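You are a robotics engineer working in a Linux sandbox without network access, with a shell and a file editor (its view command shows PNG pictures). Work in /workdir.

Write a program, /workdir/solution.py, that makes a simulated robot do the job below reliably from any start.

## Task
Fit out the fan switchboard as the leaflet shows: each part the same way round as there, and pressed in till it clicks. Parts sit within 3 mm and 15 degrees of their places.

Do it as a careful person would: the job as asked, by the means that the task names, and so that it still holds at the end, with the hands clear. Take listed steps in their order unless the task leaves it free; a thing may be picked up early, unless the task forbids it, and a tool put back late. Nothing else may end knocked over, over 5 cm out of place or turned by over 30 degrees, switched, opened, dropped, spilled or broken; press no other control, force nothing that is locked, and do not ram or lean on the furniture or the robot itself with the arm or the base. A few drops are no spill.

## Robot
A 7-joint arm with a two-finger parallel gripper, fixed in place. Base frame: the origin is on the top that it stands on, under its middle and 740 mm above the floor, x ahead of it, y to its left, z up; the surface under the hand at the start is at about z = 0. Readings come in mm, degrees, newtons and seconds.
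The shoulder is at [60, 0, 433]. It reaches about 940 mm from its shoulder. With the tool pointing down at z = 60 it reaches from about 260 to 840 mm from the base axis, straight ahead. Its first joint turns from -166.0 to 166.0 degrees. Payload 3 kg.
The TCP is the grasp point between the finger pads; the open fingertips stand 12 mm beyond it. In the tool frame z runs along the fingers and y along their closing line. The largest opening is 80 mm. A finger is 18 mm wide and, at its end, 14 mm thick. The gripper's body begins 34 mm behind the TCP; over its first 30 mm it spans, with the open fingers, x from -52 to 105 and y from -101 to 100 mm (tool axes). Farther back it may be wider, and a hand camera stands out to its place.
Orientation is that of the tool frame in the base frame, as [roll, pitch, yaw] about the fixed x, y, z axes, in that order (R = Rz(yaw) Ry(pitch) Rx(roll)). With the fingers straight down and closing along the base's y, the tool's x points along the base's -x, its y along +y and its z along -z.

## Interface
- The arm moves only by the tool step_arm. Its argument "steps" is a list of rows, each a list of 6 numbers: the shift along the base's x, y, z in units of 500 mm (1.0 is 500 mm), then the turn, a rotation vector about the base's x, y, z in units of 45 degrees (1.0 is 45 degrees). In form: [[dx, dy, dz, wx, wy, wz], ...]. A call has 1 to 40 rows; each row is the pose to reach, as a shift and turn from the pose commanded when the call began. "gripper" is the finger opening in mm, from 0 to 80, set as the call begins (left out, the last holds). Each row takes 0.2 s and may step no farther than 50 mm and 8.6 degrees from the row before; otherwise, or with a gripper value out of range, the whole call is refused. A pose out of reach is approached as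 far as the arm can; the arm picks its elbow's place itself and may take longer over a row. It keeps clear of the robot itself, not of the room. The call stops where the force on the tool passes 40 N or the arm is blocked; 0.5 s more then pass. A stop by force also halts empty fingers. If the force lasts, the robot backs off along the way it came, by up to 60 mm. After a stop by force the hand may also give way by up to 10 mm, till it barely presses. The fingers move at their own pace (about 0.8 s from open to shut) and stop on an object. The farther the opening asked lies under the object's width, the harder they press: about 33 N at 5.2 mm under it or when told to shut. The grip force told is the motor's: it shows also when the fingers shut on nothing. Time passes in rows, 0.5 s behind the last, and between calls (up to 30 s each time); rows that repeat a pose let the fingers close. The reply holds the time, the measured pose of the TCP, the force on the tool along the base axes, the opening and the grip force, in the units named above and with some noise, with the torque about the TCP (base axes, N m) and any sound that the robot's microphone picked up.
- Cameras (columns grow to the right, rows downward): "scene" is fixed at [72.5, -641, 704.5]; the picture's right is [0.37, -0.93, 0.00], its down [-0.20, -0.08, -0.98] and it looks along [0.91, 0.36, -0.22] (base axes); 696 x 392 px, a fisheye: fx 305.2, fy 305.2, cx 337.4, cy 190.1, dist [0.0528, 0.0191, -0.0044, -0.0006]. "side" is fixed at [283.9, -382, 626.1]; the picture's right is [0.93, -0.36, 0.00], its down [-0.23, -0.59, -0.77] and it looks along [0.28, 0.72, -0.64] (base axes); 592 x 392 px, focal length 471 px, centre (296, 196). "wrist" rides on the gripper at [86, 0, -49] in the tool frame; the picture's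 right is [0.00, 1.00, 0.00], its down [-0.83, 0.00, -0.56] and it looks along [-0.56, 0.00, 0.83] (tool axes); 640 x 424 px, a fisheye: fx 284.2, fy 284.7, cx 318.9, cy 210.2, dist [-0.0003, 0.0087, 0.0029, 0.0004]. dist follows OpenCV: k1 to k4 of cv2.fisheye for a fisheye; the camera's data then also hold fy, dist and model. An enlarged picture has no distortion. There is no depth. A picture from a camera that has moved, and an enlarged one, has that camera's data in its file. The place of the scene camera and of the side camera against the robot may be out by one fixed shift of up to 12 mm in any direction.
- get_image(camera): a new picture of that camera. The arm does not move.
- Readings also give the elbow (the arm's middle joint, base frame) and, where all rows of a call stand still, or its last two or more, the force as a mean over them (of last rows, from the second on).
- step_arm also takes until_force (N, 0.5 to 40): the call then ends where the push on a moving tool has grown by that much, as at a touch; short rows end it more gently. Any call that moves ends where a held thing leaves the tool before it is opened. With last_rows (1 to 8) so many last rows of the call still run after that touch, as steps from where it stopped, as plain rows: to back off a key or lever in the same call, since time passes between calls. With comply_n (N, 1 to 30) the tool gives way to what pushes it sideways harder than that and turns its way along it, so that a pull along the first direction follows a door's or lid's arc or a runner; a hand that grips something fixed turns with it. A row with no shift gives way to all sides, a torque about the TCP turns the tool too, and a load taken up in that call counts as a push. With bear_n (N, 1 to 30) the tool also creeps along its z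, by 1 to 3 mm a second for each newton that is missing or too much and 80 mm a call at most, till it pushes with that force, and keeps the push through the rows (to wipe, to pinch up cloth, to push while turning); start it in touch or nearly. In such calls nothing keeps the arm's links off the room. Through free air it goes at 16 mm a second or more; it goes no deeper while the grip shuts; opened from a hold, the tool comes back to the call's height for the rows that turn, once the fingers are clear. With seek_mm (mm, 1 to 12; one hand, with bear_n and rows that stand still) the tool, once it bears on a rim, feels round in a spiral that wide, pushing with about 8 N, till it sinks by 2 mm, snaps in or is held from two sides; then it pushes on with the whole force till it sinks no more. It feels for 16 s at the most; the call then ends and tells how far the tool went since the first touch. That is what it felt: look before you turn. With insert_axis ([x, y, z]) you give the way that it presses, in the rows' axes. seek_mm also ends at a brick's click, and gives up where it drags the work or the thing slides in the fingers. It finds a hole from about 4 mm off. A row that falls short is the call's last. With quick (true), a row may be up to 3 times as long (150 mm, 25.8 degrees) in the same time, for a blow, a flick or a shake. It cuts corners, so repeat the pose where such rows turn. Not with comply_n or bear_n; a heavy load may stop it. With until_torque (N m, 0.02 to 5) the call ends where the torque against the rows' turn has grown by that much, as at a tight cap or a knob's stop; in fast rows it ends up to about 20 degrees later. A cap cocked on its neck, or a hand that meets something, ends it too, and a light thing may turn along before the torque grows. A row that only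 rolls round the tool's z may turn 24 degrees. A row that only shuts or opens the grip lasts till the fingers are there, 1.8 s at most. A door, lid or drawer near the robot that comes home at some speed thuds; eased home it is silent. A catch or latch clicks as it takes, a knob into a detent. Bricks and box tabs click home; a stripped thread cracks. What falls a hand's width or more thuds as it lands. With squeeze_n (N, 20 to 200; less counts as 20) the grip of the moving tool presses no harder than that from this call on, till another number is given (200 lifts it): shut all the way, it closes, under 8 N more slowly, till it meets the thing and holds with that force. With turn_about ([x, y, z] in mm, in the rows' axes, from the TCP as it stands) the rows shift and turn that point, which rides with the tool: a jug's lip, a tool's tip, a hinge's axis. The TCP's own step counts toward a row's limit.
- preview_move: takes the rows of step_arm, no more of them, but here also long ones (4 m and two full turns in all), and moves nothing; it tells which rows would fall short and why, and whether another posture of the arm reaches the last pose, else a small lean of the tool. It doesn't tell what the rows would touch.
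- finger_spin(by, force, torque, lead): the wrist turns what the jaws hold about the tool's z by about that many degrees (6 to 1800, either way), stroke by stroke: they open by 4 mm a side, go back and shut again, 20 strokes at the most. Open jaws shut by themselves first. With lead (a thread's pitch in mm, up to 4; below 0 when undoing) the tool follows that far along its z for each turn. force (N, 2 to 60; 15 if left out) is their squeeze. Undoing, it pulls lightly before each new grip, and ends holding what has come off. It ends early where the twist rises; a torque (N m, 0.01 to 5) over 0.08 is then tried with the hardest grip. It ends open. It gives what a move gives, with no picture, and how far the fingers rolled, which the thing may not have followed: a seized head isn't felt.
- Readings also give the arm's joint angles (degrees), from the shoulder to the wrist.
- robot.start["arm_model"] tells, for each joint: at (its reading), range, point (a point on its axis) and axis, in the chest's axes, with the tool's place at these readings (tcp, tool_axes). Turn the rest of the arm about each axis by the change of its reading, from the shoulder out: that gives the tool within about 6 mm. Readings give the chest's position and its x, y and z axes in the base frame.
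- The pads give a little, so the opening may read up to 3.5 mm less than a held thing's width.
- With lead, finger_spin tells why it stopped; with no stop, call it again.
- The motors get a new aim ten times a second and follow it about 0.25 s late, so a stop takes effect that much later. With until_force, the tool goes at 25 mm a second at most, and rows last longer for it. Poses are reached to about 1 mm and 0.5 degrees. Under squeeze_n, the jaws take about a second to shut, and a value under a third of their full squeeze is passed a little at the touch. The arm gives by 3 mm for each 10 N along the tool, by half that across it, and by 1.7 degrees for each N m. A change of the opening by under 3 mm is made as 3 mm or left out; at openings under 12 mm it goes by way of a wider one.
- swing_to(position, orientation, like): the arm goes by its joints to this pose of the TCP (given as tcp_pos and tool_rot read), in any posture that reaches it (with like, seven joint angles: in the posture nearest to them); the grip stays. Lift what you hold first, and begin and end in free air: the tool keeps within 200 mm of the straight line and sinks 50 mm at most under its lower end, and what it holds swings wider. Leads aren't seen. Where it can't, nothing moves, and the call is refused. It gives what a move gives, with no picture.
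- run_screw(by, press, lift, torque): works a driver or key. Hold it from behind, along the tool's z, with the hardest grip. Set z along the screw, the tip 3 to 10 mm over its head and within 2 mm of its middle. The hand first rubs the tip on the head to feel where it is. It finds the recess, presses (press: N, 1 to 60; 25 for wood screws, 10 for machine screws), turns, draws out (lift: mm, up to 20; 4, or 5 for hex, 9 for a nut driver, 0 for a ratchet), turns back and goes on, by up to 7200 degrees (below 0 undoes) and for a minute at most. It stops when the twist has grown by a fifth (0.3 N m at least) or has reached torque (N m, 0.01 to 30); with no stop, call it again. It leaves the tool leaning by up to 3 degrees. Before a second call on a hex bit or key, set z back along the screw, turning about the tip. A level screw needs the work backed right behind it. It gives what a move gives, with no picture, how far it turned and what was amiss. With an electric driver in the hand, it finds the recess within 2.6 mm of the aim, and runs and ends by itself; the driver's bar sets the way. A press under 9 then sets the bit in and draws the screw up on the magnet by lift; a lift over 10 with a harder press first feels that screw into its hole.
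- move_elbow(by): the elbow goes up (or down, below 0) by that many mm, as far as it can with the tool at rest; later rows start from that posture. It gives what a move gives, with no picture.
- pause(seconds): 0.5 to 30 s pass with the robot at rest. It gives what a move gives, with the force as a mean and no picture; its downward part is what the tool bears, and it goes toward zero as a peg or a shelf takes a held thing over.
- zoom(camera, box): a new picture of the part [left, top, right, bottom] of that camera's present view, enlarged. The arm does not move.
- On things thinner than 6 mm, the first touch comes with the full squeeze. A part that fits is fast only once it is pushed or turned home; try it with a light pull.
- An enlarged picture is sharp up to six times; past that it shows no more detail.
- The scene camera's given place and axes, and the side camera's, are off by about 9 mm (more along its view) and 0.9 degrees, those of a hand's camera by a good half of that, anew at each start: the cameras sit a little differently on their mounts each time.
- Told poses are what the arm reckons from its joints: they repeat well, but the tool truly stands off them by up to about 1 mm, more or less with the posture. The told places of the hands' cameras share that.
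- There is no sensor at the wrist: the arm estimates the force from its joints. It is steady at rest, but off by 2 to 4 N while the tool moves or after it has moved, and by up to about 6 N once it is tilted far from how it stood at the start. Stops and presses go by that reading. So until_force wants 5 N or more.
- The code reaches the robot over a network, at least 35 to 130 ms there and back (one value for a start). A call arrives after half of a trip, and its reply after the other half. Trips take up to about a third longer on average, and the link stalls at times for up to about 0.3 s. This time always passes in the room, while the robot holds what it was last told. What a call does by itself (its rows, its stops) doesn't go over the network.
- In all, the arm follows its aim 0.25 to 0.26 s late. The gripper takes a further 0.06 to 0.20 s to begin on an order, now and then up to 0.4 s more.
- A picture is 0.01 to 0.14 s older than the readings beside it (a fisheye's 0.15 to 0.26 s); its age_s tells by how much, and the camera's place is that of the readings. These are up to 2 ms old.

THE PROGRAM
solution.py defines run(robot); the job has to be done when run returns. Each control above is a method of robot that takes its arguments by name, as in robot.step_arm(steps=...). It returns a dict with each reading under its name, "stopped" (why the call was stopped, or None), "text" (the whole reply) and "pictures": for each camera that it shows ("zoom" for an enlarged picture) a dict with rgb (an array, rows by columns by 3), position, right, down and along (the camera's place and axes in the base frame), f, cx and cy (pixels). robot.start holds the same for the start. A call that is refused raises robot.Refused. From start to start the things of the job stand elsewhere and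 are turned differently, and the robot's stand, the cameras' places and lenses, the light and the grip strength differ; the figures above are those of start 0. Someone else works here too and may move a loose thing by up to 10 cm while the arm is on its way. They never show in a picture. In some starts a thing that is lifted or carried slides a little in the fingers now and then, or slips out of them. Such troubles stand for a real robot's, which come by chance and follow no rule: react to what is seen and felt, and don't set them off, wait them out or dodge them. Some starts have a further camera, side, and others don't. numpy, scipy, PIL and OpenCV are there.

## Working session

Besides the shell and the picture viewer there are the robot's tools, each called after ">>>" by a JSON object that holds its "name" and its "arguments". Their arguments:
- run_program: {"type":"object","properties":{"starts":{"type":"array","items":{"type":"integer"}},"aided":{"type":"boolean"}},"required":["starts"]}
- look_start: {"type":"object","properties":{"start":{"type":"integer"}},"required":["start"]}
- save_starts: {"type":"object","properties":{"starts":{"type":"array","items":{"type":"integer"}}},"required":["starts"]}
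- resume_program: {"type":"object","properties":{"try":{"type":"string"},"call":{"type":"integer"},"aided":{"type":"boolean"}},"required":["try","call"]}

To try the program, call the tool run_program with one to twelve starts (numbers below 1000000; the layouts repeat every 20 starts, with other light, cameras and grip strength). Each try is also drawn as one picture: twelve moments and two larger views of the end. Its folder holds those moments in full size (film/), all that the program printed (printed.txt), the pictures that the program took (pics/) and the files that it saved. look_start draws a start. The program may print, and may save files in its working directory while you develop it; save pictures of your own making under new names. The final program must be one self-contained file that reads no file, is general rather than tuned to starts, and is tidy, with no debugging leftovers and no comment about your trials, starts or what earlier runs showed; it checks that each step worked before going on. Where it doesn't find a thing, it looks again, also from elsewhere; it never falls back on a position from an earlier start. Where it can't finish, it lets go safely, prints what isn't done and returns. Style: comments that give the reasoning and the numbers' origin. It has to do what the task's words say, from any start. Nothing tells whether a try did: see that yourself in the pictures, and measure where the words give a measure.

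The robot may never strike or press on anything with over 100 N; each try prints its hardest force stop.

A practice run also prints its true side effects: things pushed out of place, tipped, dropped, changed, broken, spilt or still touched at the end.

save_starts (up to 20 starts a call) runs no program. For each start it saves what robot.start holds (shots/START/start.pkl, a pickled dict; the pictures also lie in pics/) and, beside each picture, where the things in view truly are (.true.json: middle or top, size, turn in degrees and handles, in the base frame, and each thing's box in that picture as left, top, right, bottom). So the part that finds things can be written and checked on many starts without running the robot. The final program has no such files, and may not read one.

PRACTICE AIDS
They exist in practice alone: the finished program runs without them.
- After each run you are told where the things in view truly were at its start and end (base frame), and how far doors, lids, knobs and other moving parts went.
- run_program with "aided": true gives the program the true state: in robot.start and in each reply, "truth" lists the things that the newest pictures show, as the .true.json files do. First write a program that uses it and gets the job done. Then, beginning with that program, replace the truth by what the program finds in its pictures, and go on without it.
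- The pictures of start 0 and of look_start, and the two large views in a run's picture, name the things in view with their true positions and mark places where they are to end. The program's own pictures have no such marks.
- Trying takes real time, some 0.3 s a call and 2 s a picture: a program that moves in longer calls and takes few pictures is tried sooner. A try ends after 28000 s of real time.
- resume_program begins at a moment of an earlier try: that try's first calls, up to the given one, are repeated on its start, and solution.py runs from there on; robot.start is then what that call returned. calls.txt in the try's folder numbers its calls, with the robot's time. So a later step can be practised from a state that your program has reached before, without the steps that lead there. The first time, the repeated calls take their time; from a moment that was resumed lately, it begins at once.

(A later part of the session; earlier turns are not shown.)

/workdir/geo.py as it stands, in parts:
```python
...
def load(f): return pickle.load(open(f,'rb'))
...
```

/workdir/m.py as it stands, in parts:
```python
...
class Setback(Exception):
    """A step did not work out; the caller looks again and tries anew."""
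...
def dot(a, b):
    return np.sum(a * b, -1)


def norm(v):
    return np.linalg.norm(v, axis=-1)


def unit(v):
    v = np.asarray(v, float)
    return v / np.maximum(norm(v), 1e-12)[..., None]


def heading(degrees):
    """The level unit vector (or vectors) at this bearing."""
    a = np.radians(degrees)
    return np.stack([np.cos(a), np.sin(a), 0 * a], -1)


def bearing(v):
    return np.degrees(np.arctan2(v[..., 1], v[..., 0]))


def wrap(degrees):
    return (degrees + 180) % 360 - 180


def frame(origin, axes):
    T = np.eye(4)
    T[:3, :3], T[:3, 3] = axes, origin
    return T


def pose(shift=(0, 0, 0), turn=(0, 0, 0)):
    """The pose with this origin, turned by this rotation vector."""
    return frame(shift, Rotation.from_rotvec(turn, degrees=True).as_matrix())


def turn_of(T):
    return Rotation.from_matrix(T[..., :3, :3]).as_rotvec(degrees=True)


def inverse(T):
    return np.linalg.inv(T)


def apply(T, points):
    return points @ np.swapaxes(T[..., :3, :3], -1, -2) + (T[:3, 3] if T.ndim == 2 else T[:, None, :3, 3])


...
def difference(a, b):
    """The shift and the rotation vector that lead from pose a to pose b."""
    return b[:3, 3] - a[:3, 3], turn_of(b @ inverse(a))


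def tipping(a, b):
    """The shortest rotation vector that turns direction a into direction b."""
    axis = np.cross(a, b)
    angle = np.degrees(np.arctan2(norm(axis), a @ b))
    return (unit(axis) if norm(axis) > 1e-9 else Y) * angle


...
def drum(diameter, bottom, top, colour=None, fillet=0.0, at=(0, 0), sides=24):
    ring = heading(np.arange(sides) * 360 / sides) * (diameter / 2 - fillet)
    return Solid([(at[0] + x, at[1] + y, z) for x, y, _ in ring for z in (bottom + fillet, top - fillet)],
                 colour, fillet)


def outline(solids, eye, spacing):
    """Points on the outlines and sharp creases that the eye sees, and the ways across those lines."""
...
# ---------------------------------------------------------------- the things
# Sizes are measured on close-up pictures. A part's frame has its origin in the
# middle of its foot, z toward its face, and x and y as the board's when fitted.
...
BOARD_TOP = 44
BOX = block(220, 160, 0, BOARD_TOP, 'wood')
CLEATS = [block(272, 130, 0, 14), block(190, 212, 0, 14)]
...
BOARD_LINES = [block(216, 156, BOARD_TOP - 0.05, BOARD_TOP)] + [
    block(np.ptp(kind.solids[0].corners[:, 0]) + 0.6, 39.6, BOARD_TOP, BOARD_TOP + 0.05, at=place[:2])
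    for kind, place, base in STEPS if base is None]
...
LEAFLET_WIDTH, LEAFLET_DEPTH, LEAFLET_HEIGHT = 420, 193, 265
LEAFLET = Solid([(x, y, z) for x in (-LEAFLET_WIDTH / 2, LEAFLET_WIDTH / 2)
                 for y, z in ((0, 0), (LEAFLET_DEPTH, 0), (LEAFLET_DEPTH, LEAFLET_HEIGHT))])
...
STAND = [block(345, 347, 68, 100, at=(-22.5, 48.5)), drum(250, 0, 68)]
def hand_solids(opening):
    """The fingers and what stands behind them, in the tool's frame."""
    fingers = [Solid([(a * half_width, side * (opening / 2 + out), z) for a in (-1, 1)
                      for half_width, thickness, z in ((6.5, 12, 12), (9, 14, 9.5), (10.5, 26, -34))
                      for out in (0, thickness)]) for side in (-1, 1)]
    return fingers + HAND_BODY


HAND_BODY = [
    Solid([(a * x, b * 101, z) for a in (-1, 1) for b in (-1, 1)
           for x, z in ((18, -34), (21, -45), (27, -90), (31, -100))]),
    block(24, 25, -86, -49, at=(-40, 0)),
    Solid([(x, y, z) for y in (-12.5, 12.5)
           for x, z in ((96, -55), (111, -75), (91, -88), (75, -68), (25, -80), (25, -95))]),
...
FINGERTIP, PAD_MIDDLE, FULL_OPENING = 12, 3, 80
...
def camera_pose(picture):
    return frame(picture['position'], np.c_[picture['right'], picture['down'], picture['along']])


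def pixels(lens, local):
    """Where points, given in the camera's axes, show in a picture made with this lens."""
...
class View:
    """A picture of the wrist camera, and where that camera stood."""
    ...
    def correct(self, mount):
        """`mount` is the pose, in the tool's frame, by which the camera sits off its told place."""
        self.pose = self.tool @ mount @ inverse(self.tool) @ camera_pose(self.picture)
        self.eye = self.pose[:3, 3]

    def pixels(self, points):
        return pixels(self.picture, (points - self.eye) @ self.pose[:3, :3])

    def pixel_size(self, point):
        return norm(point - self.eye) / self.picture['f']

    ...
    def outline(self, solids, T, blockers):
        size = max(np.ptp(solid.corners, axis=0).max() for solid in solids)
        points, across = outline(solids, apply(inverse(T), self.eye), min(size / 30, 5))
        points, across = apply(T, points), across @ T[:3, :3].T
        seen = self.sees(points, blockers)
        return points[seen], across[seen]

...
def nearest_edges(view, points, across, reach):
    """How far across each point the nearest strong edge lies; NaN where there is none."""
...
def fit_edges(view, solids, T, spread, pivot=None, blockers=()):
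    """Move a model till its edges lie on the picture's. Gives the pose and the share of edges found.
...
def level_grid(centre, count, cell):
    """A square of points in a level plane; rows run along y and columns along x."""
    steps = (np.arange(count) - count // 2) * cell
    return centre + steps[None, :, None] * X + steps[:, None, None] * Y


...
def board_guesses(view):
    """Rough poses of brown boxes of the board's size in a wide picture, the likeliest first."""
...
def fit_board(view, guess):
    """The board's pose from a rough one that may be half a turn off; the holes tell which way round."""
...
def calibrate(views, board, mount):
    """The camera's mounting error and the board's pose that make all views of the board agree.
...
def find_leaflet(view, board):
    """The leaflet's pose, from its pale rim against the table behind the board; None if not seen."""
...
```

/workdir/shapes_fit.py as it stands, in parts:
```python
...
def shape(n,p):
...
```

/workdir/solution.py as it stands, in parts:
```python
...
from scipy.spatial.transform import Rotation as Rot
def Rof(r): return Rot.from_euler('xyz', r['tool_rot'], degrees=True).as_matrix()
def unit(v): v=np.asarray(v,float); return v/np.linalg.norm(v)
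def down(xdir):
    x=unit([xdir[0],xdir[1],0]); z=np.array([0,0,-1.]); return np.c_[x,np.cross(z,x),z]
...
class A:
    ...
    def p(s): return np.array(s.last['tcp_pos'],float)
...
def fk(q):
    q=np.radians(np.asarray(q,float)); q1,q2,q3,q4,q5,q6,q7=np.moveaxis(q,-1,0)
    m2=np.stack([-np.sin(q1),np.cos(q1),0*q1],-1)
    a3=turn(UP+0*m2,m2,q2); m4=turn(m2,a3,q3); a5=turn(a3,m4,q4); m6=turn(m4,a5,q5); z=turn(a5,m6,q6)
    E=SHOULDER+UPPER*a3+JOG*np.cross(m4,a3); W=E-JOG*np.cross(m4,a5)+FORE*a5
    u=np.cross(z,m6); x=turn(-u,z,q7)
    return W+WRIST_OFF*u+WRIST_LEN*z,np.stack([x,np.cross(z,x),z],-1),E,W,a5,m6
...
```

```bash
cd /workdir && cat > src/s4_arm.py <<'EOF'
# ---------------------------------------------------------------- the arm
# Link lengths and joint ranges are those of robot.start["arm_model"], the ranges less 2 degrees.

SHOULDER = np.array([60.0, 0, 433])
UPPER_ARM, FOREARM, ELBOW_JOG, WRIST_JOG, HAND_LENGTH = 316, 384, 82.5, 88, 207
JOINT_RANGES = np.array([(-164, 164), (-99, 99), (-164, 164), (6, 174), (-164, 164), (-33, 179), (-209, 119)])
STRAIGHT_DOWN = pose(turn=180 * Y)


def polar(tool):
    """A tool pose as the arm sees it: bearing, reach, height, lean (two numbers) and roll.

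    Roll is 0 with the camera toward the robot and runs with the last joint, so it is cut where
    that joint's range has its gap. Blending these numbers never winds the wrist into its stop.
    """
    offset = tool[:3, 3] - SHOULDER
    axes = pose(turn=-bearing(offset) * Z) @ tool
    lean = tipping(-Z, axes[:3, 2])
    x = (pose(turn=-lean) @ axes)[:3, 0]
    roll = wrap(np.degrees(np.arctan2(x[1], -x[0])) + 45) - 45
    return np.array([bearing(offset), norm(offset[:2]), tool[2, 3], lean[0], lean[1], roll])


def from_polar(numbers):
    around, reach, height, lean_x, lean_y, roll = numbers
    return (pose((*SHOULDER[:2], 0), around * Z) @ pose((reach, 0, height), (lean_x, lean_y, 0))
            @ STRAIGHT_DOWN @ pose(turn=roll * Z))


def swung(v, axis, angle):
    cos, sin = np.cos(angle)[..., None], np.sin(angle)[..., None]
    return v * cos + np.cross(axis, v) * sin + axis * dot(axis, v)[..., None] * (1 - cos)


def angle_about(a, b, axis):
    return np.arctan2(dot(np.cross(a, b), axis), dot(a, b))


def postures(tools):
    """For each tool pose the easiest joint angles, their strain (inf: out of reach) and points in the links.

    With the last joint set, the other six follow in closed form. Strain grows as the elbow leaves
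    the upright plane, the forearm twists or a joint nears its stop; the robot's own choice of
    posture follows the unstrained ones.
    """
    rolls = np.array([polar(tool)[5] for tool in tools])
    q7 = np.radians(rolls[:, None] + np.repeat(np.arange(-90, 91, 2.5), 2))
    branch = np.resize([1, -1], q7.shape[1])
    x, y, z, tcp = (tools[:, None, :3, k] for k in range(4))
    jog = y * np.sin(q7)[..., None] - x * np.cos(q7)[..., None]
    wrist = tcp - HAND_LENGTH * z - WRIST_JOG * jog
    span, line = norm(wrist - SHOULDER), unit(wrist - SHOULDER)
    upper, fore = np.hypot(UPPER_ARM, ELBOW_JOG), np.hypot(FOREARM, ELBOW_JOG)
    upper_skew, fore_skew = np.arctan2(ELBOW_JOG, UPPER_ARM), np.arctan2(ELBOW_JOG, FOREARM)
    with np.errstate(invalid='ignore', divide='ignore'):
        q4 = np.arccos((span ** 2 - upper ** 2 - fore ** 2) / (2 * upper * fore)) + upper_skew + fore_skew
        splay = np.arccos((span ** 2 + fore ** 2 - upper ** 2) / (2 * span * fore)) + fore_skew
        ahead, aside = dot(z, line), dot(jog, line)
        q6 = np.arctan2(aside, ahead) + branch * np.arccos(np.cos(splay) / np.hypot(ahead, aside))
        q6 = (q6 + np.pi / 2) % (2 * np.pi) - np.pi / 2
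        fore_axis = z * np.cos(q6)[..., None] + jog * np.sin(q6)[..., None]
        elbow_axis = unit(np.cross(line, fore_axis))
        upper_axis = swung(fore_axis, elbow_axis, -q4)
        sign = np.sign(dot(np.cross(Z, upper_axis), elbow_axis))
        q1 = np.arctan2(sign * upper_axis[..., 1], sign * upper_axis[..., 0])
        q2 = sign * np.arccos(upper_axis[..., 2].clip(-1, 1))
        q3 = angle_about(heading(np.degrees(q1) + 90), elbow_axis, upper_axis)
        q5 = angle_about(elbow_axis, np.cross(jog, z), fore_axis)
        joints = np.degrees(np.stack([q1, q2, q3, q4, q5, q6, q7], -1))
        margin = np.minimum(joints - JOINT_RANGES[:, 0], JOINT_RANGES[:, 1] - joints)
        strain = (joints[..., 2] / 40) ** 2 + (joints[..., 4] / 70) ** 2 + ((15 - margin).clip(0) ** 2).sum(-1) / 100
        strain = np.where((margin.min(-1) > 0) & (strain < 6), strain, np.inf)
    best = np.arange(len(tools)), strain.argmin(1)
    wrist, jog, fore_axis = wrist[best], jog[best], np.nan_to_num(fore_axis[best])
    links = [wrist + WRIST_JOG * jog] + [wrist - way * fore_axis for way in (0, 90, 180, 270, 360)]
    return joints[best], strain[best], np.stack(links, 1)


def between(start, goal, step, turn=7.0):
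    """Poses on the straight way to the goal, at most `step` mm and `turn` degrees apart."""
    shift, rotation = difference(start, goal)
    count = int(max(norm(shift) / step, norm(rotation) / turn)) + 1
    return [frame(start[:3, 3] + shift * s, pose(turn=rotation * s)[:3, :3] @ start[:3, :3])
            for s in np.arange(1, count + 1) / count]


class Arm:
    """The robot's controls, in terms of poses."""

    def __init__(self, robot):
        self.robot, self.reading = robot, robot.start
        self.lens = robot.start['pictures']['wrist']
        self.camera = inverse(self.tool) @ camera_pose(self.lens)
        self.mount = np.eye(4)

    @property
    def tool(self):
        axes = Rotation.from_euler('xyz', self.reading['tool_rot'], degrees=True).as_matrix()
        return frame(self.reading['tcp_pos'], axes)

    @property
    def opening(self):
        return self.reading['width']

    def rows(self, poses):
        tool = self.tool
        return [[*shift / 500, *turn / 45] for shift, turn in (difference(tool, T) for T in poses)]

    def step(self, poses, **options):
        self.reading = self.robot.step_arm(steps=self.rows(poses), **options)
        return self.reading['stopped']

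    def wait(self, rows=2, **options):
        return self.step([self.tool] * rows, **options)

    def move(self, waypoints, step=35, **options):
        """Go through the waypoints and come to rest, so that a picture may follow."""
        poses = [self.tool]
        for waypoint in waypoints:
            poses += between(poses[-1], waypoint, step)
        poses = poses[1:] + poses[-1:]
        while poses:
            # A call takes 40 rows, and its rotation vectors must stay well under half a turn.
            count = 1 + len(list(itertools.takewhile(lambda T: norm(difference(self.tool, T)[1]) < 110, poses[:39])))
            stopped = self.step(poses[:count], **options)
            if stopped:
                raise Setback(f'the arm was stopped: {stopped}')
            poses = poses[count:]
        shift, turn = difference(self.tool, waypoints[-1])
        if norm(shift) > 15 or norm(turn) > 4:
            raise Setback('the arm fell short of its goal')

    def reaches(self, waypoints):
        """Whether the robot itself expects to follow these waypoints from where it stands."""
        spaced = waypoints[::-1][::len(waypoints) // 40 + 1][::-1]
        try:
            return 'fall short' not in self.robot.preview_move(steps=self.rows(spaced))['text']
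        except self.robot.Refused:
            return False

    def look(self, spot=None, radius=None):
        """The wrist camera's whole picture, or an enlarged one of what lies within `radius` of the spot."""
        if spot is None:
            picture = self.robot.get_image(camera='wrist')['pictures']['wrist']
        else:
            local = apply(inverse(self.tool @ self.mount @ self.camera), spot)
            size = np.array(self.lens['rgb'].shape[1::-1])
            half = int(np.clip(self.lens['f'] * radius / norm(local), 40, 190))
            middle = pixels(self.lens, local).clip(half, size - half).astype(int)
            box = [*(middle - half).tolist(), *(middle + half).tolist()]
            picture = self.robot.zoom(camera='wrist', box=box)['pictures']['zoom']
        return View(picture, self.tool, self.opening, self.mount)


EOF
cat > src/s5_bench.py <<'EOF'
# ---------------------------------------------------------------- the bench

def skin(solids, spacing):
    """Points that cover the solids' surfaces, corners included."""
    points = []
    for face in (face for solid in solids for face in solid.faces):
        for a, b in zip(face[1:], face[2:]):
            count = int(2 * max(norm(a - face[0]), norm(b - face[0])) / spacing) + 1
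            shares = np.array([(i, j) for i in range(count + 1) for j in range(count + 1 - i)]) / count
            points.append(face[0] + shares @ np.array([a - face[0], b - face[0]]))
    points = np.vstack(points)
    thinned = np.unique(np.floor(points / spacing), axis=0, return_index=True)[1]
    return np.vstack([points[thinned]] + [solid.corners for solid in solids])


FINGER_SKIN = skin(hand_solids(0)[1:2], 6)
BODY_SKIN = np.vstack([skin(HAND_BODY[:3], 10), skin(HAND_BODY[3:], 25)])
LINK_SKIN = 65 * unit([p for p in itertools.product((-1, 0, 1), (-1, 0, 1), (-1, 0)) if any(p)])

MAP_CELL, MAP_COUNT = 2, 1100
MAP_GRID = level_grid(np.zeros(3), MAP_COUNT, MAP_CELL).astype(np.float32)


def cells(points):
    index = (points[..., :2] / MAP_CELL + MAP_COUNT // 2 + 0.5).astype(int).clip(0, MAP_COUNT - 1)
    return index[..., 1], index[..., 0]


def stamp(relief, points):
    """Raise the relief under the points' hull to their top."""
    rows, columns = cells(points)
    window = relief[rows.min():rows.max() + 1, columns.min():columns.max() + 1]
    hull = cv2.convexHull(np.c_[columns - columns.min(), rows - rows.min()].astype(np.int32))
    np.maximum(window, cv2.fillConvexPoly(np.zeros_like(window), hull, float(points[:, 2].max())), out=window)


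def widened(relief, margin):
    size = 2 * round(margin / MAP_CELL) + 1
    return cv2.dilate(relief, cv2.getStructuringElement(cv2.MORPH_ELLIPSE, (size, size)))


def headroom(relief, points):
    return (points[..., 2] - relief[cells(points)]).min(-1)


def hand_room(relief, tools, openings):
    """The least height of the hand over the relief at each pose, less a margin of 3 for its body."""
    finger = FINGER_SKIN + np.reshape(openings, (-1, 1, 1)) / 2 * Y
    fingers = np.concatenate([finger, finger * (1, -1, 1)], 1)
    return np.minimum(headroom(relief, apply(tools, fingers)), headroom(relief, apply(tools, BODY_SKIN)) - 3)


def arm_strain(relief, tools):
    """The strain of each pose; inf where it is out of reach or a link would touch something."""
    _, strain, links = postures(tools)
    room = headroom(relief, (links[:, :, None] + LINK_SKIN).reshape(len(tools), -1, 3))
    return np.where(room > 10, strain, np.inf)


class Piece:
    """One part, and where it was last seen or put."""

    def __init__(self, kind, T):
        self.kind, self.pose = kind, T

    @property
    def middle(self):
        return apply(self.pose, self.kind.middle)

    @property
    def upright(self):
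        return self.pose[2, 2] > 0.97


class Bench:
    """What is known of the table and of the things on it."""

    def __init__(self):
        self.board = self.leaflet = None
        self.loose, self.fitted = [], {}
        self.bare = np.zeros((MAP_COUNT, MAP_COUNT), bool)
        self.clutter = np.zeros_like(self.bare)
        # Till the leaflet is found, anything may be as tall as that.
        self.fixed = np.full(self.bare.shape, LEAFLET_HEIGHT, np.float32)

    def furnish(self, board, leaflet):
        self.board, self.leaflet = board, leaflet
        x, y, _ = np.moveaxis((MAP_GRID - leaflet[:3, 3]) @ leaflet[:3, :3], -1, 0)
        wedge = (y * LEAFLET_HEIGHT / LEAFLET_DEPTH).clip(0, LEAFLET_HEIGHT) * (abs(x) < LEAFLET_WIDTH / 2 + 8)
        # Beyond the job's share of the bench stand the walls, behind and to the left,
        # and to the right another job with a leaflet of its own.
        x, y, _ = np.moveaxis((MAP_GRID - board[:3, 3]) @ board[:3, :3], -1, 0)
        walls = 2000 * ((y > 390) | (x < -590))
        neighbour = np.maximum(120 * (x > 560), (1.4 * (y - 160)).clip(0, LEAFLET_HEIGHT) * (x > 470))
        self.fixed = np.maximum.reduce([wedge, walls, neighbour]).astype(np.float32)
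        for solid, T in self.furniture():
            if solid is not LEAFLET:
                stamp(self.fixed, apply(T, solid.corners))
        stamp(self.fixed, drum(200, 0, 480).corners)

    def furniture(self):
        return ([(solid, self.board) for solid in (BOX, *CLEATS)] + [(LEAFLET, self.leaflet)]
                + [(solid, np.eye(4)) for solid in STAND])

    def pieces(self, without=None):
        return [piece for piece in (*self.loose, *self.fitted.values()) if piece is not without]

    def blockers(self, near, without=None):
        """The other parts that may hide something near this spot, each solid with its pose."""
        return [(solid, piece.pose) for piece in self.pieces(without) if norm(piece.middle - near) < 130
                for solid in piece.kind.solids]

    def relief(self, without=None):
        """A map of heights. Things that are not recognised count as 50 mm tall."""
        relief = np.maximum(self.fixed, 50 * self.clutter, dtype=np.float32)
        for piece in self.pieces(without):
            for solid in piece.kind.solids:
                stamp(relief, apply(piece.pose, solid.corners))
        return relief


def routes(relief, start, goal, opening, load=None):
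    """Free ways from start to goal, the lowest first: straight up, across at one height, straight down.

    `relief` is already widened by the margin to keep. `load` holds points of a carried part in the tool's frame.
    """
    a, b = polar(start), polar(goal)
    travel = abs(b - a) * (np.radians(max(a[1], b[1])), 1, 0, 0, 0, 0)
    count = int(max(norm(travel) / 30, (abs(b - a)[[0, 3, 4, 5]].sum()) / 8)) + 1
    shares = np.linspace(0, 1, count + 1)
    for lift, bulge in itertools.product((0, 15, 30, 50, 80, 120, 170, 230, 300), (0, -90, 90)):
        numbers = a + (b - a) * shares[:, None]
        numbers[:, 1] += bulge * np.sin(np.pi * shares)
        numbers[:, 2] = max(a[2], b[2]) + lift
        tools = np.array([from_polar(row) for row in numbers])
        room = hand_room(relief, tools, opening).min()
        if load is not None:
            room = min(room, headroom(relief, apply(tools, load)).min())
        if room > 12 and np.isfinite(arm_strain(relief, tools)).all():
            # A repeated pose lets the lagging arm reach each corner instead of cutting it.
            yield [tools[0], *tools, tools[-1], goal]


EOF
cat > src/s7_job.py <<'EOF'
# ---------------------------------------------------------------- the job

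class Job:
    def __init__(self, robot):
        self.arm, self.bench = Arm(robot), Bench()

    def travel(self, goal, load=None, then=(), without=None, **options):
        """Go to the goal by a free route, if the robot can also go on from there through `then`."""
        opening = max(self.arm.opening, options.get('gripper', 0))
        relief = widened(self.bench.relief(without), 12)
        for route in itertools.islice(routes(relief, self.arm.tool, goal, opening, load), 2):
            if self.arm.reaches([*route, *then]):
                self.arm.move(route, **options)
                return True
        return False

    def face(self, spot, distance, side=None):
        """Aim the camera at a spot from this distance; if a side is given, looking about that way.

        With the fingers straight down the camera looks 34 degrees off the vertical, clear of the lamps' glare.
        """
        relief = widened(self.bench.relief(), 12)
        sides = np.arange(0, 360, 15)
        tools = np.array([pose(turn=way * Z) @ STRAIGHT_DOWN for way in sides])
        aim = apply(self.arm.camera, distance * Z)
        tools[:, :3, 3] = spot - tools[:, :3, :3] @ aim
        sight = apply(tools, aim + np.linspace(0.25, 1, 20)[:, None] * (self.arm.camera[:3, 3] - aim))
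        cost = arm_strain(relief, tools) + 5 * (headroom(relief, sight) < 0)
        cost[hand_room(relief, tools, FULL_OPENING) < 20] = np.inf
        if side is None:
            cost += [abs(polar(tool)[5] - polar(self.arm.tool)[5]) / 200 + abs(polar(tool)[5]) / 200 for tool in tools]
        else:
            cost += (wrap(sides - side) / 30) ** 2
        return any(self.travel(tools[k], gripper=FULL_OPENING) for k in np.argsort(cost)[:4] if np.isfinite(cost[k]))

    def find_board(self):
        """Look round from well above everything till the board and the leaflet behind it are in view."""
        arm = self.arm
        start = polar(arm.tool)[0]
        for around, reach in itertools.product((start, 0, 45, -45, 90, -90, 135, -135), (420,)):
            if not self.travel(from_polar((around, reach, 380, 0, 0, 0)), gripper=FULL_OPENING):
                continue
            for guess in board_guesses(arm.look()):
                view = arm.look(apply(guess, BOARD_TOP * Z), 180)
                board, support = fit_board(view, guess)
                print('board', board[:3, 3].round(1), round(support, 2))
                if support > 0.75:
                    return view, pose((*board[:2, 3], 0), bearing(board[:3, 0]) * Z)
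        raise Setback('the board is nowhere to be seen')

    def survey(self):
        arm, bench = self.arm, self.bench
        view, board = self.find_board()
        views, top = [view], apply(board, BOARD_TOP * Z)
        facing, leaflet = bearing(board[:3, 1]), None
        for side in (facing, facing + 40, facing - 40):
            if self.face(apply(board, 100 * Y), 500, side):
                views.append(arm.look(top, 170))
                board, arm.mount = calibrate(views, board, arm.mount)
                leaflet = find_leaflet(arm.look(), board)
                if leaflet is not None:
                    break
        if leaflet is None:
            raise Setback('the leaflet is nowhere to be seen')
        bench.furnish(board, leaflet)
        print('leaflet', (inverse(board) @ leaflet)[:2, 3].round(), round(bearing((inverse(board) @ leaflet)[:3, 0]), 1))
        for side in (facing - 90, facing, facing + 90):
            if self.face(top, 230, side):
                views.append(arm.look(top, 150))
                board, arm.mount = calibrate(views, board, arm.mount)
                print('cal', board[:2, 3].round(2), round(bearing(board[:3, 0]), 2), arm.mount[:3, 3].round(2), turn_of(arm.mount).round(2))
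        bench.furnish(board, leaflet)
        for x, y in [(-310, 130), (-310, -130), (-40, -190), (250, -130), (260, 130), (0, 130)]:
            spot = apply(board, np.array([x, y, 0]))
            spot = SHOULDER * (1, 1, 0) + unit((spot - SHOULDER) * (1, 1, 0)) * max(norm((spot - SHOULDER)[:2]), 250)
            if self.face(spot, 380):
                arm.look(spot, 170)
            else:
                print('no view', x, y)


def run(robot):
    Job(robot).survey()
EOF
cat > dev_tail.py <<'EOF'


# ---- development only: record all calls for replay
import pickle as _pickle, time as _time, traceback as _tb
_run = run


class _Recorder:
    def __init__(self, robot):
        self.r, self.Refused, self.start = robot, robot.Refused, robot.start
        self.f = open('calls.pkl', 'wb'); self.n = 0
        self.dump('start', {}, robot.start)

    def dump(self, name, kw, reply):
        if isinstance(reply, dict):
            reply = dict(reply)
            reply['pictures'] = {k: dict(p, rgb=cv2.imencode('.png', p['rgb'])[1]) for k, p in (reply.get('pictures') or {}).items() if k in ('wrist', 'zoom')}
        _pickle.dump((name, kw, reply), self.f); self.f.flush()

    def __getattr__(self, name):
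        def call(**kw):
            self.n += 1
            try:
                reply = getattr(self.r, name)(**kw)
            except self.Refused as e:
                self.dump(name, kw, str(e)); print('   REFUSED', name, e); raise
            self.dump(name, kw, reply)
            if name == 'preview_move' and 'fall short' in reply['text']:
                print('   PREVIEW', self.n, reply['text'][:260].replace('\n', ' '))
            if reply.get('stopped') or 'heard' in reply['text']:
                print('   call', self.n, 't', reply.get('clock'), reply.get('tcp_pos'), reply.get('wrist_force'), 'w', reply.get('width'),
                      '|'.join(l[:110] for l in reply['text'].split('\n') if l.startswith(('heard', 'stopped', 'the tool'))))
            return reply
        return call


def run(robot):
    t = _time.process_time(); r = _Recorder(robot)
    try:
        _run(r)
    except Exception:
        print(_tb.format_exc())
    print('calls', r.n, 'cpu', round(_time.process_time() - t))
EOF
cat > build.sh <<'EOF'
#!/bin/bash
cd /workdir; cat src/s*.py > m.py; cat m.py dev_tail.py > solution.py; python -m pyflakes m.py 2>/dev/null; python -c "import time;t=time.time();import m;print('import',round(time.time()-t,1))"
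EOF
chmod +x build.sh; ./build.sh; python -c "
from m import *; import kin,time
print(len(FINGER_SKIN),len(BODY_SKIN))
T=np.array([from_polar((20,r,20,lx,ly,ro)) for r,lx,ly,ro in [(500,0,0,0),(500,0,-40,30),(300,0,0,-170),(840,0,-38,0),(500,30,0,90),(440,45,0,0),(140,0,30,0)]])
t=time.time(); q,s,l=postures(T); print(time.time()-t); print(q.round(),s.round(2)); print([polar(t).round() for t in T]); print(abs(kin.fk(q)[0]-T[:,:3,3]).max(1))
"
```

```text
import 0.4
133 820
0.002993345260620117
[[  20.   45.   -0.  128.   -0.    7.    0.]
 [  97.   84.  -51.  129.  162.   44.  -60.]
 [  20.   41.   -0.  159.   -0.  -21. -170.]
 [  20.   91.    0.   44.   -0.    7.    0.]
 [  -9.   50.   23.  122.   36.   21.   42.]
 [ -13.   48.   19.  126.   54.   35.  -70.]
 [  15.   40.   -3.  166.  -28.    5.   20.]] [0.    inf 0.08 0.54 0.58 0.84 0.61]
[array([ 20., 500.,  20.,   0.,   0.,   0.]), array([ 20., 500.,  20.,  -0., -40.,  30.]), array([  20.,  300.,   20.,    0.,    0., -170.]), array([ 20., 840.,  20.,  -0., -38.,   0.]), array([ 20., 500.,  20.,  30.,  -0.,  90.]), array([ 20., 440.,  20.,  45.,  -0.,   0.]), array([ 20., 140.,  20.,  -0.,  30.,   0.])]
[1.13686838e-13 1.13686838e-13 5.68434189e-14 5.15143483e-13
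 1.13686838e-13 2.30926389e-13 8.52651283e-14]
```

>>> {"name": "run_program", "arguments": {"starts": [0,3,4]}}

```text
start 0: the program ran to its end; ended at 57 s after 42 calls; force stops 0; side effects: none; picture: runs/009_start0/film.png
truly, at the start (base frame, mm): white switch module middle [760.0, 284.0, 11.0], turned 22.0 degrees; white switch module middle [659.0, 405.0, 11.0], turned 156.0 degrees; white switch module middle [649.0, 39.0, 11.0], turned -114.0 degrees; white switch module middle [732.0, 375.0, 11.0], turned -154.0 degrees; red indicator module middle [446.0, 306.0, 11.0], turned -159.0 degrees; ivory fuse holder middle [816.0, 334.0, 11.0], turned 32.0 degrees; cream fan regulator middle [413.0, -14.0, 20.0], turned -43.0 degrees; grey dimmer module middle [728.0, 116.0, 11.0], turned 25.0 degrees; white socket module middle [392.0, 219.0, 15.0], turned 48.0 degrees; green fuse carrier middle [564.0, 355.0, 8.0], turned 138.0 degrees; blue regulator knob middle [275.0, 173.0, 8.0], turned 148.0 degrees; black dimmer knob middle [391.0, 45.0, 8.0], turned 174.0 degrees
truly, at the end (base frame, mm): white switch module middle [760.0, 284.0, 11.0], turned 22.0 degrees; white switch module middle [659.0, 405.0, 11.0], turned 156.0 degrees; white switch module middle [649.0, 39.0, 11.0], turned -114.0 degrees; white switch module middle [732.0, 375.0, 11.0], turned -154.0 degrees; red indicator module middle [446.0, 306.0, 11.0], turned -159.0 degrees; ivory fuse holder middle [816.0, 334.0, 11.0], turned 32.0 degrees; cream fan regulator middle [413.0, -14.0, 20.0], turned -43.0 degrees; grey dimmer module middle [728.0, 116.0, 11.0], turned 25.0 degrees; white socket module middle [392.0, 219.0, 15.0], turned 48.0 degrees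; green fuse carrier middle [564.0, 355.0, 8.0], turned 138.0 degrees; blue regulator knob middle [275.0, 173.0, 8.0], turned 148.0 degrees; black dimmer knob middle [391.0, 45.0, 8.0], turned 174.0 degrees; fan switchboard middle [554.0, 153.0, 23.0], turned -135.0 degrees; leaflet middle [765.0, -58.0, 133.0], turned -135.0 degrees; red scrap tray middle [204.0, -154.0, 12.0], turned -135.0 degrees
board [5.559e+02 1.558e+02 3.000e-01] 0.96
leaflet [  0. 204.] -0.0
   PREVIEW 10 would fall short: row 27, 28, 29, 30, 31, 32, 33, 34, 35, 36, 37, 38, 39 (row 27: joint 2, 7 at its end (1 is at the shoulder); short by 1.0 mm and 77.0 degrees; another posture of the arm reaches the last pose)
   PREVIEW 11 would fall short: row 27, 28, 29, 30, 31, 32, 33, 34, 35, 36, 37, 38, 39 (row 27: joint 2, 7 at its end (1 is at the shoulder); short by 2.0 mm and 73.0 degrees; another posture of the arm reaches the last pose)
   PREVIEW 12 would fall short: row 14, 15, 16, 17, 18 (row 14: joint 7 at its end (1 is at the shoulder); short by 1.0 mm and 66.0 degrees; another posture of the arm reaches the last pose)
   PREVIEW 13 would fall short: row 14, 15, 16, 17, 18 (row 14: joint 2, 7 at its end (1 is at the shoulder); short by 4.0 mm and 60.0 degrees; another posture of the arm reaches the last pose)
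   PREVIEW 14 would fall short: row 27, 28, 29, 30, 31, 32, 33, 34, 35, 36, 37 (row 27: joint 2, 7 at its end (1 is at the shoulder); short by 1.0 mm and 77.0 degrees; another posture of the arm reaches the last pose)
   PREVIEW 15 would fall short: row 27, 28, 29, 30, 31, 32, 33, 34, 35, 36, 37 (row 27: joint 2, 7 at its end (1 is at the shoulder); short by 2.0 mm and 72.0 degrees; another posture of the arm reaches the last pose)
   PREVIEW 16 would fall short: row 14, 15, 16, 17, 18 (row 14: joint 2, 7 at its end (1 is at the shoulder); short by 1.0 mm and 66.0 degrees; another posture of the arm reaches the last pose)
   PREVIEW 17 would fall short: row 14, 15, 16, 17, 18 (row 14: joint 2, 7 at its end (1 is at the shoulder); short by 3.0 mm and 60.0 degrees; another posture of the arm reaches the last pose)
cal [552.2  148.13] -135.99 [ 3.36 -3.34  0.76] [-0.17  0.25  0.54]
cal [555.  152.5] -134.94 [4.43 1.96 0.68] [ 0.18  0.29 -0.41]
calls 42 cpu 7

start 3: the program ran to its end; ended at 56 s after 41 calls; force stops 0; side effects: none; picture: runs/009_start3/film.png
truly, at the start (base frame, mm): white switch module middle [363.0, 641.0, 11.0], turned 94.0 degrees; white switch module middle [50.0, 580.0, 11.0], turned -164.0 degrees; white switch module middle [375.0, 696.0, 11.0], turned -87.0 degrees; white switch module middle [238.0, 728.0, 11.0], turned 144.0 degrees; red indicator module middle [487.0, 710.0, 11.0], turned 26.0 degrees; ivory fuse holder middle [271.0, 611.0, 11.0], turned 31.0 degrees; cream fan regulator middle [410.0, 311.0, 20.0], turned -18.0 degrees; grey dimmer module middle [137.0, 391.0, 11.0], turned -24.0 degrees; white socket module middle [327.0, 269.0, 15.0], turned -120.0 degrees; green fuse carrier middle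 [158.0, 794.0, 8.0], turned 34.0 degrees; blue regulator knob middle [153.0, 257.0, 8.0], turned 77.0 degrees; black dimmer knob middle [176.0, 91.0, 8.0], turned -70.0 degrees; fan switchboard middle [283.0, 450.0, 23.0], turned -90.0 degrees
truly, at the end (base frame, mm): white switch module middle [363.0, 641.0, 11.0], turned 94.0 degrees; white switch module middle [50.0, 580.0, 11.0], turned -164.0 degrees; white switch module middle [375.0, 696.0, 11.0], turned -87.0 degrees; white switch module middle [238.0, 728.0, 11.0], turned 144.0 degrees; red indicator module middle [487.0, 710.0, 11.0], turned 26.0 degrees; ivory fuse holder middle [271.0, 611.0, 11.0], turned 31.0 degrees; cream fan regulator middle [410.0, 311.0, 20.0], turned -18.0 degrees; grey dimmer module middle [137.0, 391.0, 11.0], turned -24.0 degrees; white socket module middle [327.0, 269.0, 15.0], turned -120.0 degrees; green fuse carrier middle [158.0, 794.0, 8.0], turned 34.0 degrees; blue regulator knob middle [153.0, 257.0, 8.0], turned 77.0 degrees; black dimmer knob middle [176.0, 91.0, 8.0], turned -70.0 degrees; leaflet middle [567.0, 397.0, 133.0], turned -94.0 degrees; fan switchboard middle [283.0, 450.0, 23.0], turned -90.0 degrees
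board [285.2 444.6   3.6] 0.94
leaflet [ 48. 189.] -4.0
   PREVIEW 9 would fall short: row 14, 15, 16, 17, 18, 19, 20 (row 14: the arm would meet the robot's body; short by 2.0 mm and 90.0 degrees; another posture of the arm reaches the last pose)
   PREVIEW 10 would fall short: row 14, 15, 16, 17, 18, 19, 20 (row 14: the arm would meet the robot's body; short by 3.0 mm and 87.0 degrees; another posture of the arm reaches the last pose)
   PREVIEW 11 would fall short: row 27, 28, 29, 30, 31, 32, 33, 34, 35, 36, 37, 38, 39 (row 27: the arm would meet the robot's body; short by 1.0 mm and 102.0 degrees; another posture of the arm reaches the last pose)
   PREVIEW 12 would fall short: row 27, 28, 29, 30, 31, 32, 33, 34, 35, 36, 37, 38, 39 (row 27: the arm would meet the robot's body; short by 2.0 mm and 99.0 degrees; another posture of the arm reaches the last pose)
   PREVIEW 13 would fall short: row 27, 28, 29, 30, 31, 32, 33, 34, 35, 36, 37 (row 27: the arm would meet the robot's body; short by 1.0 mm and 100.0 degrees; another posture of the arm reaches the last pose)
   PREVIEW 14 would fall short: row 27, 28, 29, 30, 31, 32, 33, 34, 35, 36, 37 (row 27: the arm would meet the robot's body; short by 2.0 mm and 99.0 degrees; another posture of the arm reaches the last pose)
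   PREVIEW 15 would fall short: row 14, 15, 16, 17, 18, 19, 20 (row 14: the arm would meet the robot's body; short by 1.0 mm and 92.0 degrees; another posture of the arm reaches the last pose)
   PREVIEW 16 would fall short: row 14, 15, 16, 17, 18, 19, 20, 21 (row 14: the arm would meet the robot's body; short by 3.0 mm and 86.0 degrees; another posture of the arm reaches the last pose)
cal [284.5  449.88] -90.22 [-3.07  2.73  5.74] [ 0.31 -0.27 -0.29]
cal [284.32 450.33] -90.02 [-2.94  3.22  5.75] [ 0.37 -0.27 -0.48]
calls 41 cpu 7

start 4: the program ran to its end; ended at 63 s after 41 calls; force stops 0; side effects: none; picture: runs/009_start4/film.png
truly, at the start (base frame, mm): white switch module middle [451.0, -72.0, 11.0], turned 46.0 degrees; white switch module middle [27.0, -199.0, 11.0], turned -127.0 degrees; white switch module middle [425.0, -367.0, 11.0], turned 168.0 degrees; white switch module middle [276.0, -91.0, 11.0], turned 99.0 degrees; red indicator module middle [381.0, -179.0, 11.0], turned -145.0 degrees; ivory fuse holder middle [295.0, -10.0, 11.0], turned -108.0 degrees; cream fan regulator middle [138.0, -665.0, 20.0], turned 69.0 degrees; grey dimmer module middle [456.0, -667.0, 11.0], turned 102.0 degrees; white socket module middle [370.0, -525.0, 15.0], turned 119.0 degrees; green fuse carrier middle [95.0, -383.0, 8.0], turned 29.0 degrees; blue regulator knob middle [252.0, -652.0, 8.0], turned -8.0 degrees; black dimmer knob middle [202.0, -553.0, 8.0], turned 68.0 degrees; fan switchboard middle [283.0, -350.0, 23.0], turned -90.0 degrees; red scrap tray middle [253.0, -815.0, 12.0], turned -90.0 degrees
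truly, at the end (base frame, mm): white switch module middle [451.0, -72.0, 11.0], turned 46.0 degrees; white switch module middle [27.0, -199.0, 11.0], turned -127.0 degrees; white switch module middle [425.0, -367.0, 11.0], turned 168.0 degrees; white switch module middle [276.0, -91.0, 11.0], turned 99.0 degrees; red indicator module middle [381.0, -179.0, 11.0], turned -145.0 degrees; ivory fuse holder middle [295.0, -10.0, 11.0], turned -108.0 degrees; cream fan regulator middle [138.0, -665.0, 20.0], turned 69.0 degrees; grey dimmer module middle [456.0, -667.0, 11.0], turned 102.0 degrees; white socket module middle [370.0, -525.0, 15.0], turned 119.0 degrees; green fuse carrier middle [95.0, -383.0, 8.0], turned 29.0 degrees; blue regulator knob middle [252.0, -652.0, 8.0], turned -8.0 degrees; black dimmer knob middle [202.0, -553.0, 8.0], turned 68.0 degrees; fan switchboard middle [283.0, -350.0, 23.0], turned -90.0 degrees; leaflet middle [570.0, -340.0, 133.0], turned -91.0 degrees
board [ 280.8 -355.4   -8.3] 0.95
leaflet [-12. 191.] -2.0
cal [ 283.43 -349.84] -90.15 [  4.13  -1.3  -16.09] [ 0.21  0.21 -0.04]
cal [ 283.74 -349.15] -89.99 [  5.69  -1.24 -16.05] [ 0.14 -0.05 -0.19]
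cal [ 284.   -349.11] -89.97 [  5.73  -0.88 -16.4 ] [ 0.19 -0.05 -0.2 ]
   PREVIEW 24 would fall short: row 10, 11, 12, 13, 14, 15, 16, 17, 18, 19 (row 10: joint 1, 2 at its end (1 is at the shoulder); short by 15.0 mm and 3.0 degrees; another posture of the arm reaches the last pose)
   PREVIEW 25 would fall short: row 5, 6, 7, 8, 9, 10, 11, 12, 13, 14, 15, 16, 17, 18, 19 (row 5: the arm would meet the robot's body; short by 6.0 mm and 1.0 degrees; another posture of the arm reaches the last pose)
   PREVIEW 26 would fall short: row 9, 10, 11, 12, 13, 14, 15, 16, 17, 18, 19 (row 9: joint 1, 2 at its end (1 is at the shoulder); short by 11.0 mm and 2.0 degrees; another posture of the arm reaches the last pose)
   PREVIEW 27 would fall short: row 5, 6, 7, 8, 9, 10, 11, 12, 13, 14, 15, 16, 17, 18, 19 (row 5: the arm would meet the robot's body; short by 14.0 mm and 3.0 degrees; another posture of the arm reaches the last pose)
   PREVIEW 28 would fall short: row 11, 12, 13, 14, 15, 16, 17, 18, 19 (row 11: joint 1, 2 at its end (1 is at the shoulder); short by 13.0 mm and 2.0 degrees; another posture of the arm reaches the last pose)
   PREVIEW 29 would fall short: row 6, 7, 8, 9, 10, 11, 12, 13, 14, 15, 16, 17, 18, 19 (row 6: the arm would meet the robot's body; short by 23.0 mm and 4.0 degrees; another posture of the arm reaches the last pose)
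   PREVIEW 30 would fall short: row 12, 13, 14, 15, 16, 17, 18, 19 (row 12: joint 1, 2 at its end (1 is at the shoulder); short by 7.0 mm and 1.0 degrees; another posture of the arm reaches the last pose)
   PREVIEW 31 would fall short: row 6, 7, 8, 9, 10, 11, 12, 13, 14, 15, 16, 17, 18, 19 (row 6: the arm would meet the robot's body; short by 17.0 mm and 2.0 degrees; another posture of the arm reaches the last pose)
no view -40 -190
calls 41 cpu 9
```

```bash
cd /workdir && ls runs/009_start0 runs/009_start0/pics | head -50; du -sh runs/009_start0; cat > rp.py <<'EOF'
"""Replay helpers."""
import pickle,cv2,numpy as np,glob
import m
from m import *
def calls(d):
    if not d.startswith('runs'): d=glob.glob(f'runs/{d}')[0]
    out=[]
    with open(d+'/calls.pkl','rb') as f:
        while True:
            try: out.append(pickle.load(f))
            except (EOFError,pickle.UnpicklingError): break
    return out
def decoded(r):
    r=dict(r); r['pictures']={k:dict(p,rgb=cv2.imdecode(p['rgb'],1)) for k,p in r['pictures'].items()}; return r
def toolof(r): return frame(r['tcp_pos'],Rotation.from_euler('xyz',r['tool_rot'],degrees=True).as_matrix())
def views(d,mount=np.eye(4),only=None):
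    V={}
    for n,(name,kw,r) in enumerate(calls(d)):
        if isinstance(r,str): continue
        if 'tcp_pos' in r: last=r
        if name in('zoom','get_image') and (only is None or n in only):
            V[n]=View(list(decoded(r)['pictures'].values())[0],toolof(last),last['width'],mount)
    return V
class End(BaseException): pass
class Replay:
    class Refused(Exception): pass
    def __init__(s,d,stop=10**9): s.c=calls(d); s.n=0; s.start=decoded(s.c[0][2]); s.stop=stop
    def __getattr__(s,name):
        def call(**kw):
            s.n+=1
            if s.n>=len(s.c) or s.n>s.stop: raise End()
            nm,k,r=s.c[s.n]
            if nm!=name: print('DIVERGED at',s.n,nm,name); raise End()
            if isinstance(r,str): raise s.Refused(r)
            return decoded(r)
        return call
def draw(v,items,gain=1.3):
    im=(255*(v.picture['rgb'][:,:,::-1]/255.)**(1/gain)).astype(np.uint8).copy()
    for solids,T,*bl in items:
        P,N=v.outline(solids,T,bl[0] if bl else ())
        if len(P)<2: continue
        fine=max(.35,1.2*v.pixel_size(P.mean(0))); ok=abs(nearest_edges(v,P,N,2*fine))<fine
        for u,o in zip(v.pixels(P),ok): cv2.circle(im,(int(u[0]*16),int(u[1]*16)),20,(0,255,255) if o else (0,0,255),-1,cv2.LINE_AA,4)
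    return im
def tile(ims,n,out='v/a.png',s=1):
    ims=[cv2.resize(i,(640,640)) if i.shape[:2]!=ims[0].shape[:2] else i for i in ims]
    ims=[cv2.copyMakeBorder(i,0,640-i.shape[0],0,640-i.shape[1],0) for i in ims]
    while len(ims)%n: ims.append(np.zeros_like(ims[0]))
    M=np.vstack([np.hstack(ims[i:i+n]) for i in range(0,len(ims),n)])
    cv2.imwrite(out,cv2.resize(M,None,fx=s,fy=s,interpolation=cv2.INTER_AREA))
np.set_printoptions(suppress=True,precision=2,linewidth=170)
EOF
cat > t1.py <<'EOF'
from rp import *
V=views('009_start0'); print(list(V)); B=pose((555,152.5,0),-134.94*Z); M=pose((4.4,2,.7),(.18,.29,-.41))
ims=[]
for n,v in V.items():
    v.correct(M); T,s=fit_edges(v,BOARD_LINES,B,(3,3,4,1,1,1)); print(n,s,*difference(B,T)); ims.append(draw(v,[(BOARD_LINES,B)]))
tile(ims,4,s=.7)
EOF
python t1.py
```

```text
runs/009_start0:
calls.pkl
calls.txt
film
film.png
pics
printed.txt
solution.py

runs/009_start0/pics:
000_scene.json
000_scene.png
000_side.json
000_side.png
000_wrist.json
000_wrist.png
004_wrist.json
004_wrist.png
005_zoom.json
005_zoom.png
010_zoom.json
010_zoom.png
011_wrist.json
011_wrist.png
023_zoom.json
023_zoom.png
027_zoom.json
027_zoom.png
031_zoom.json
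031_zoom.png
034_zoom.json
034_zoom.png
038_zoom.json
038_zoom.png
043_zoom.json
043_zoom.png
047_zoom.json
047_zoom.png
051_zoom.json
051_zoom.png
18M	runs/009_start0
[3, 4, 8, 9, 20, 23, 26, 29, 32, 36, 39, 42]
3 0.9156118143459916 [ 0.19  0.6  -0.29] [-0.22 -0.21  0.01]
4 0.9726890756302521 [ 0.04 -0.09  0.56] [-0.17 -0.19  0.01]
8 0.9362139917695473 [-0.17  0.22  0.34] [ 0.17  0.08 -0.04]
9 0.9520833333333333 [-0.62  0.14 -0.23] [0.06 0.01 0.05]
20 0.9553191489361702 [ 0.09  0.05 -0.12] [ 0.11 -0.03  0.02]
23 0.9427312775330396 [ 0.15 -0.21  0.12] [-0.05 -0.07 -0.  ]
26 0.0 [0. 0. 0.] [0. 0. 0.]
29 0.0 [0. 0. 0.] [0. 0. 0.]
32 0.9709302325581395 [ 0.4  -0.17  0.34] [ 0.09 -0.04 -0.05]
36 0.9733333333333334 [ 0.24  0.29 -0.28] [ 0.04  0.07 -0.03]
39 0.9278846153846154 [-0.02 -0.1   0.46] [ 0.08 -0.18 -0.03]
42 0.9285714285714286 [-0.21  0.18 -0.07] [ 0.07 -0.03  0.05]
```

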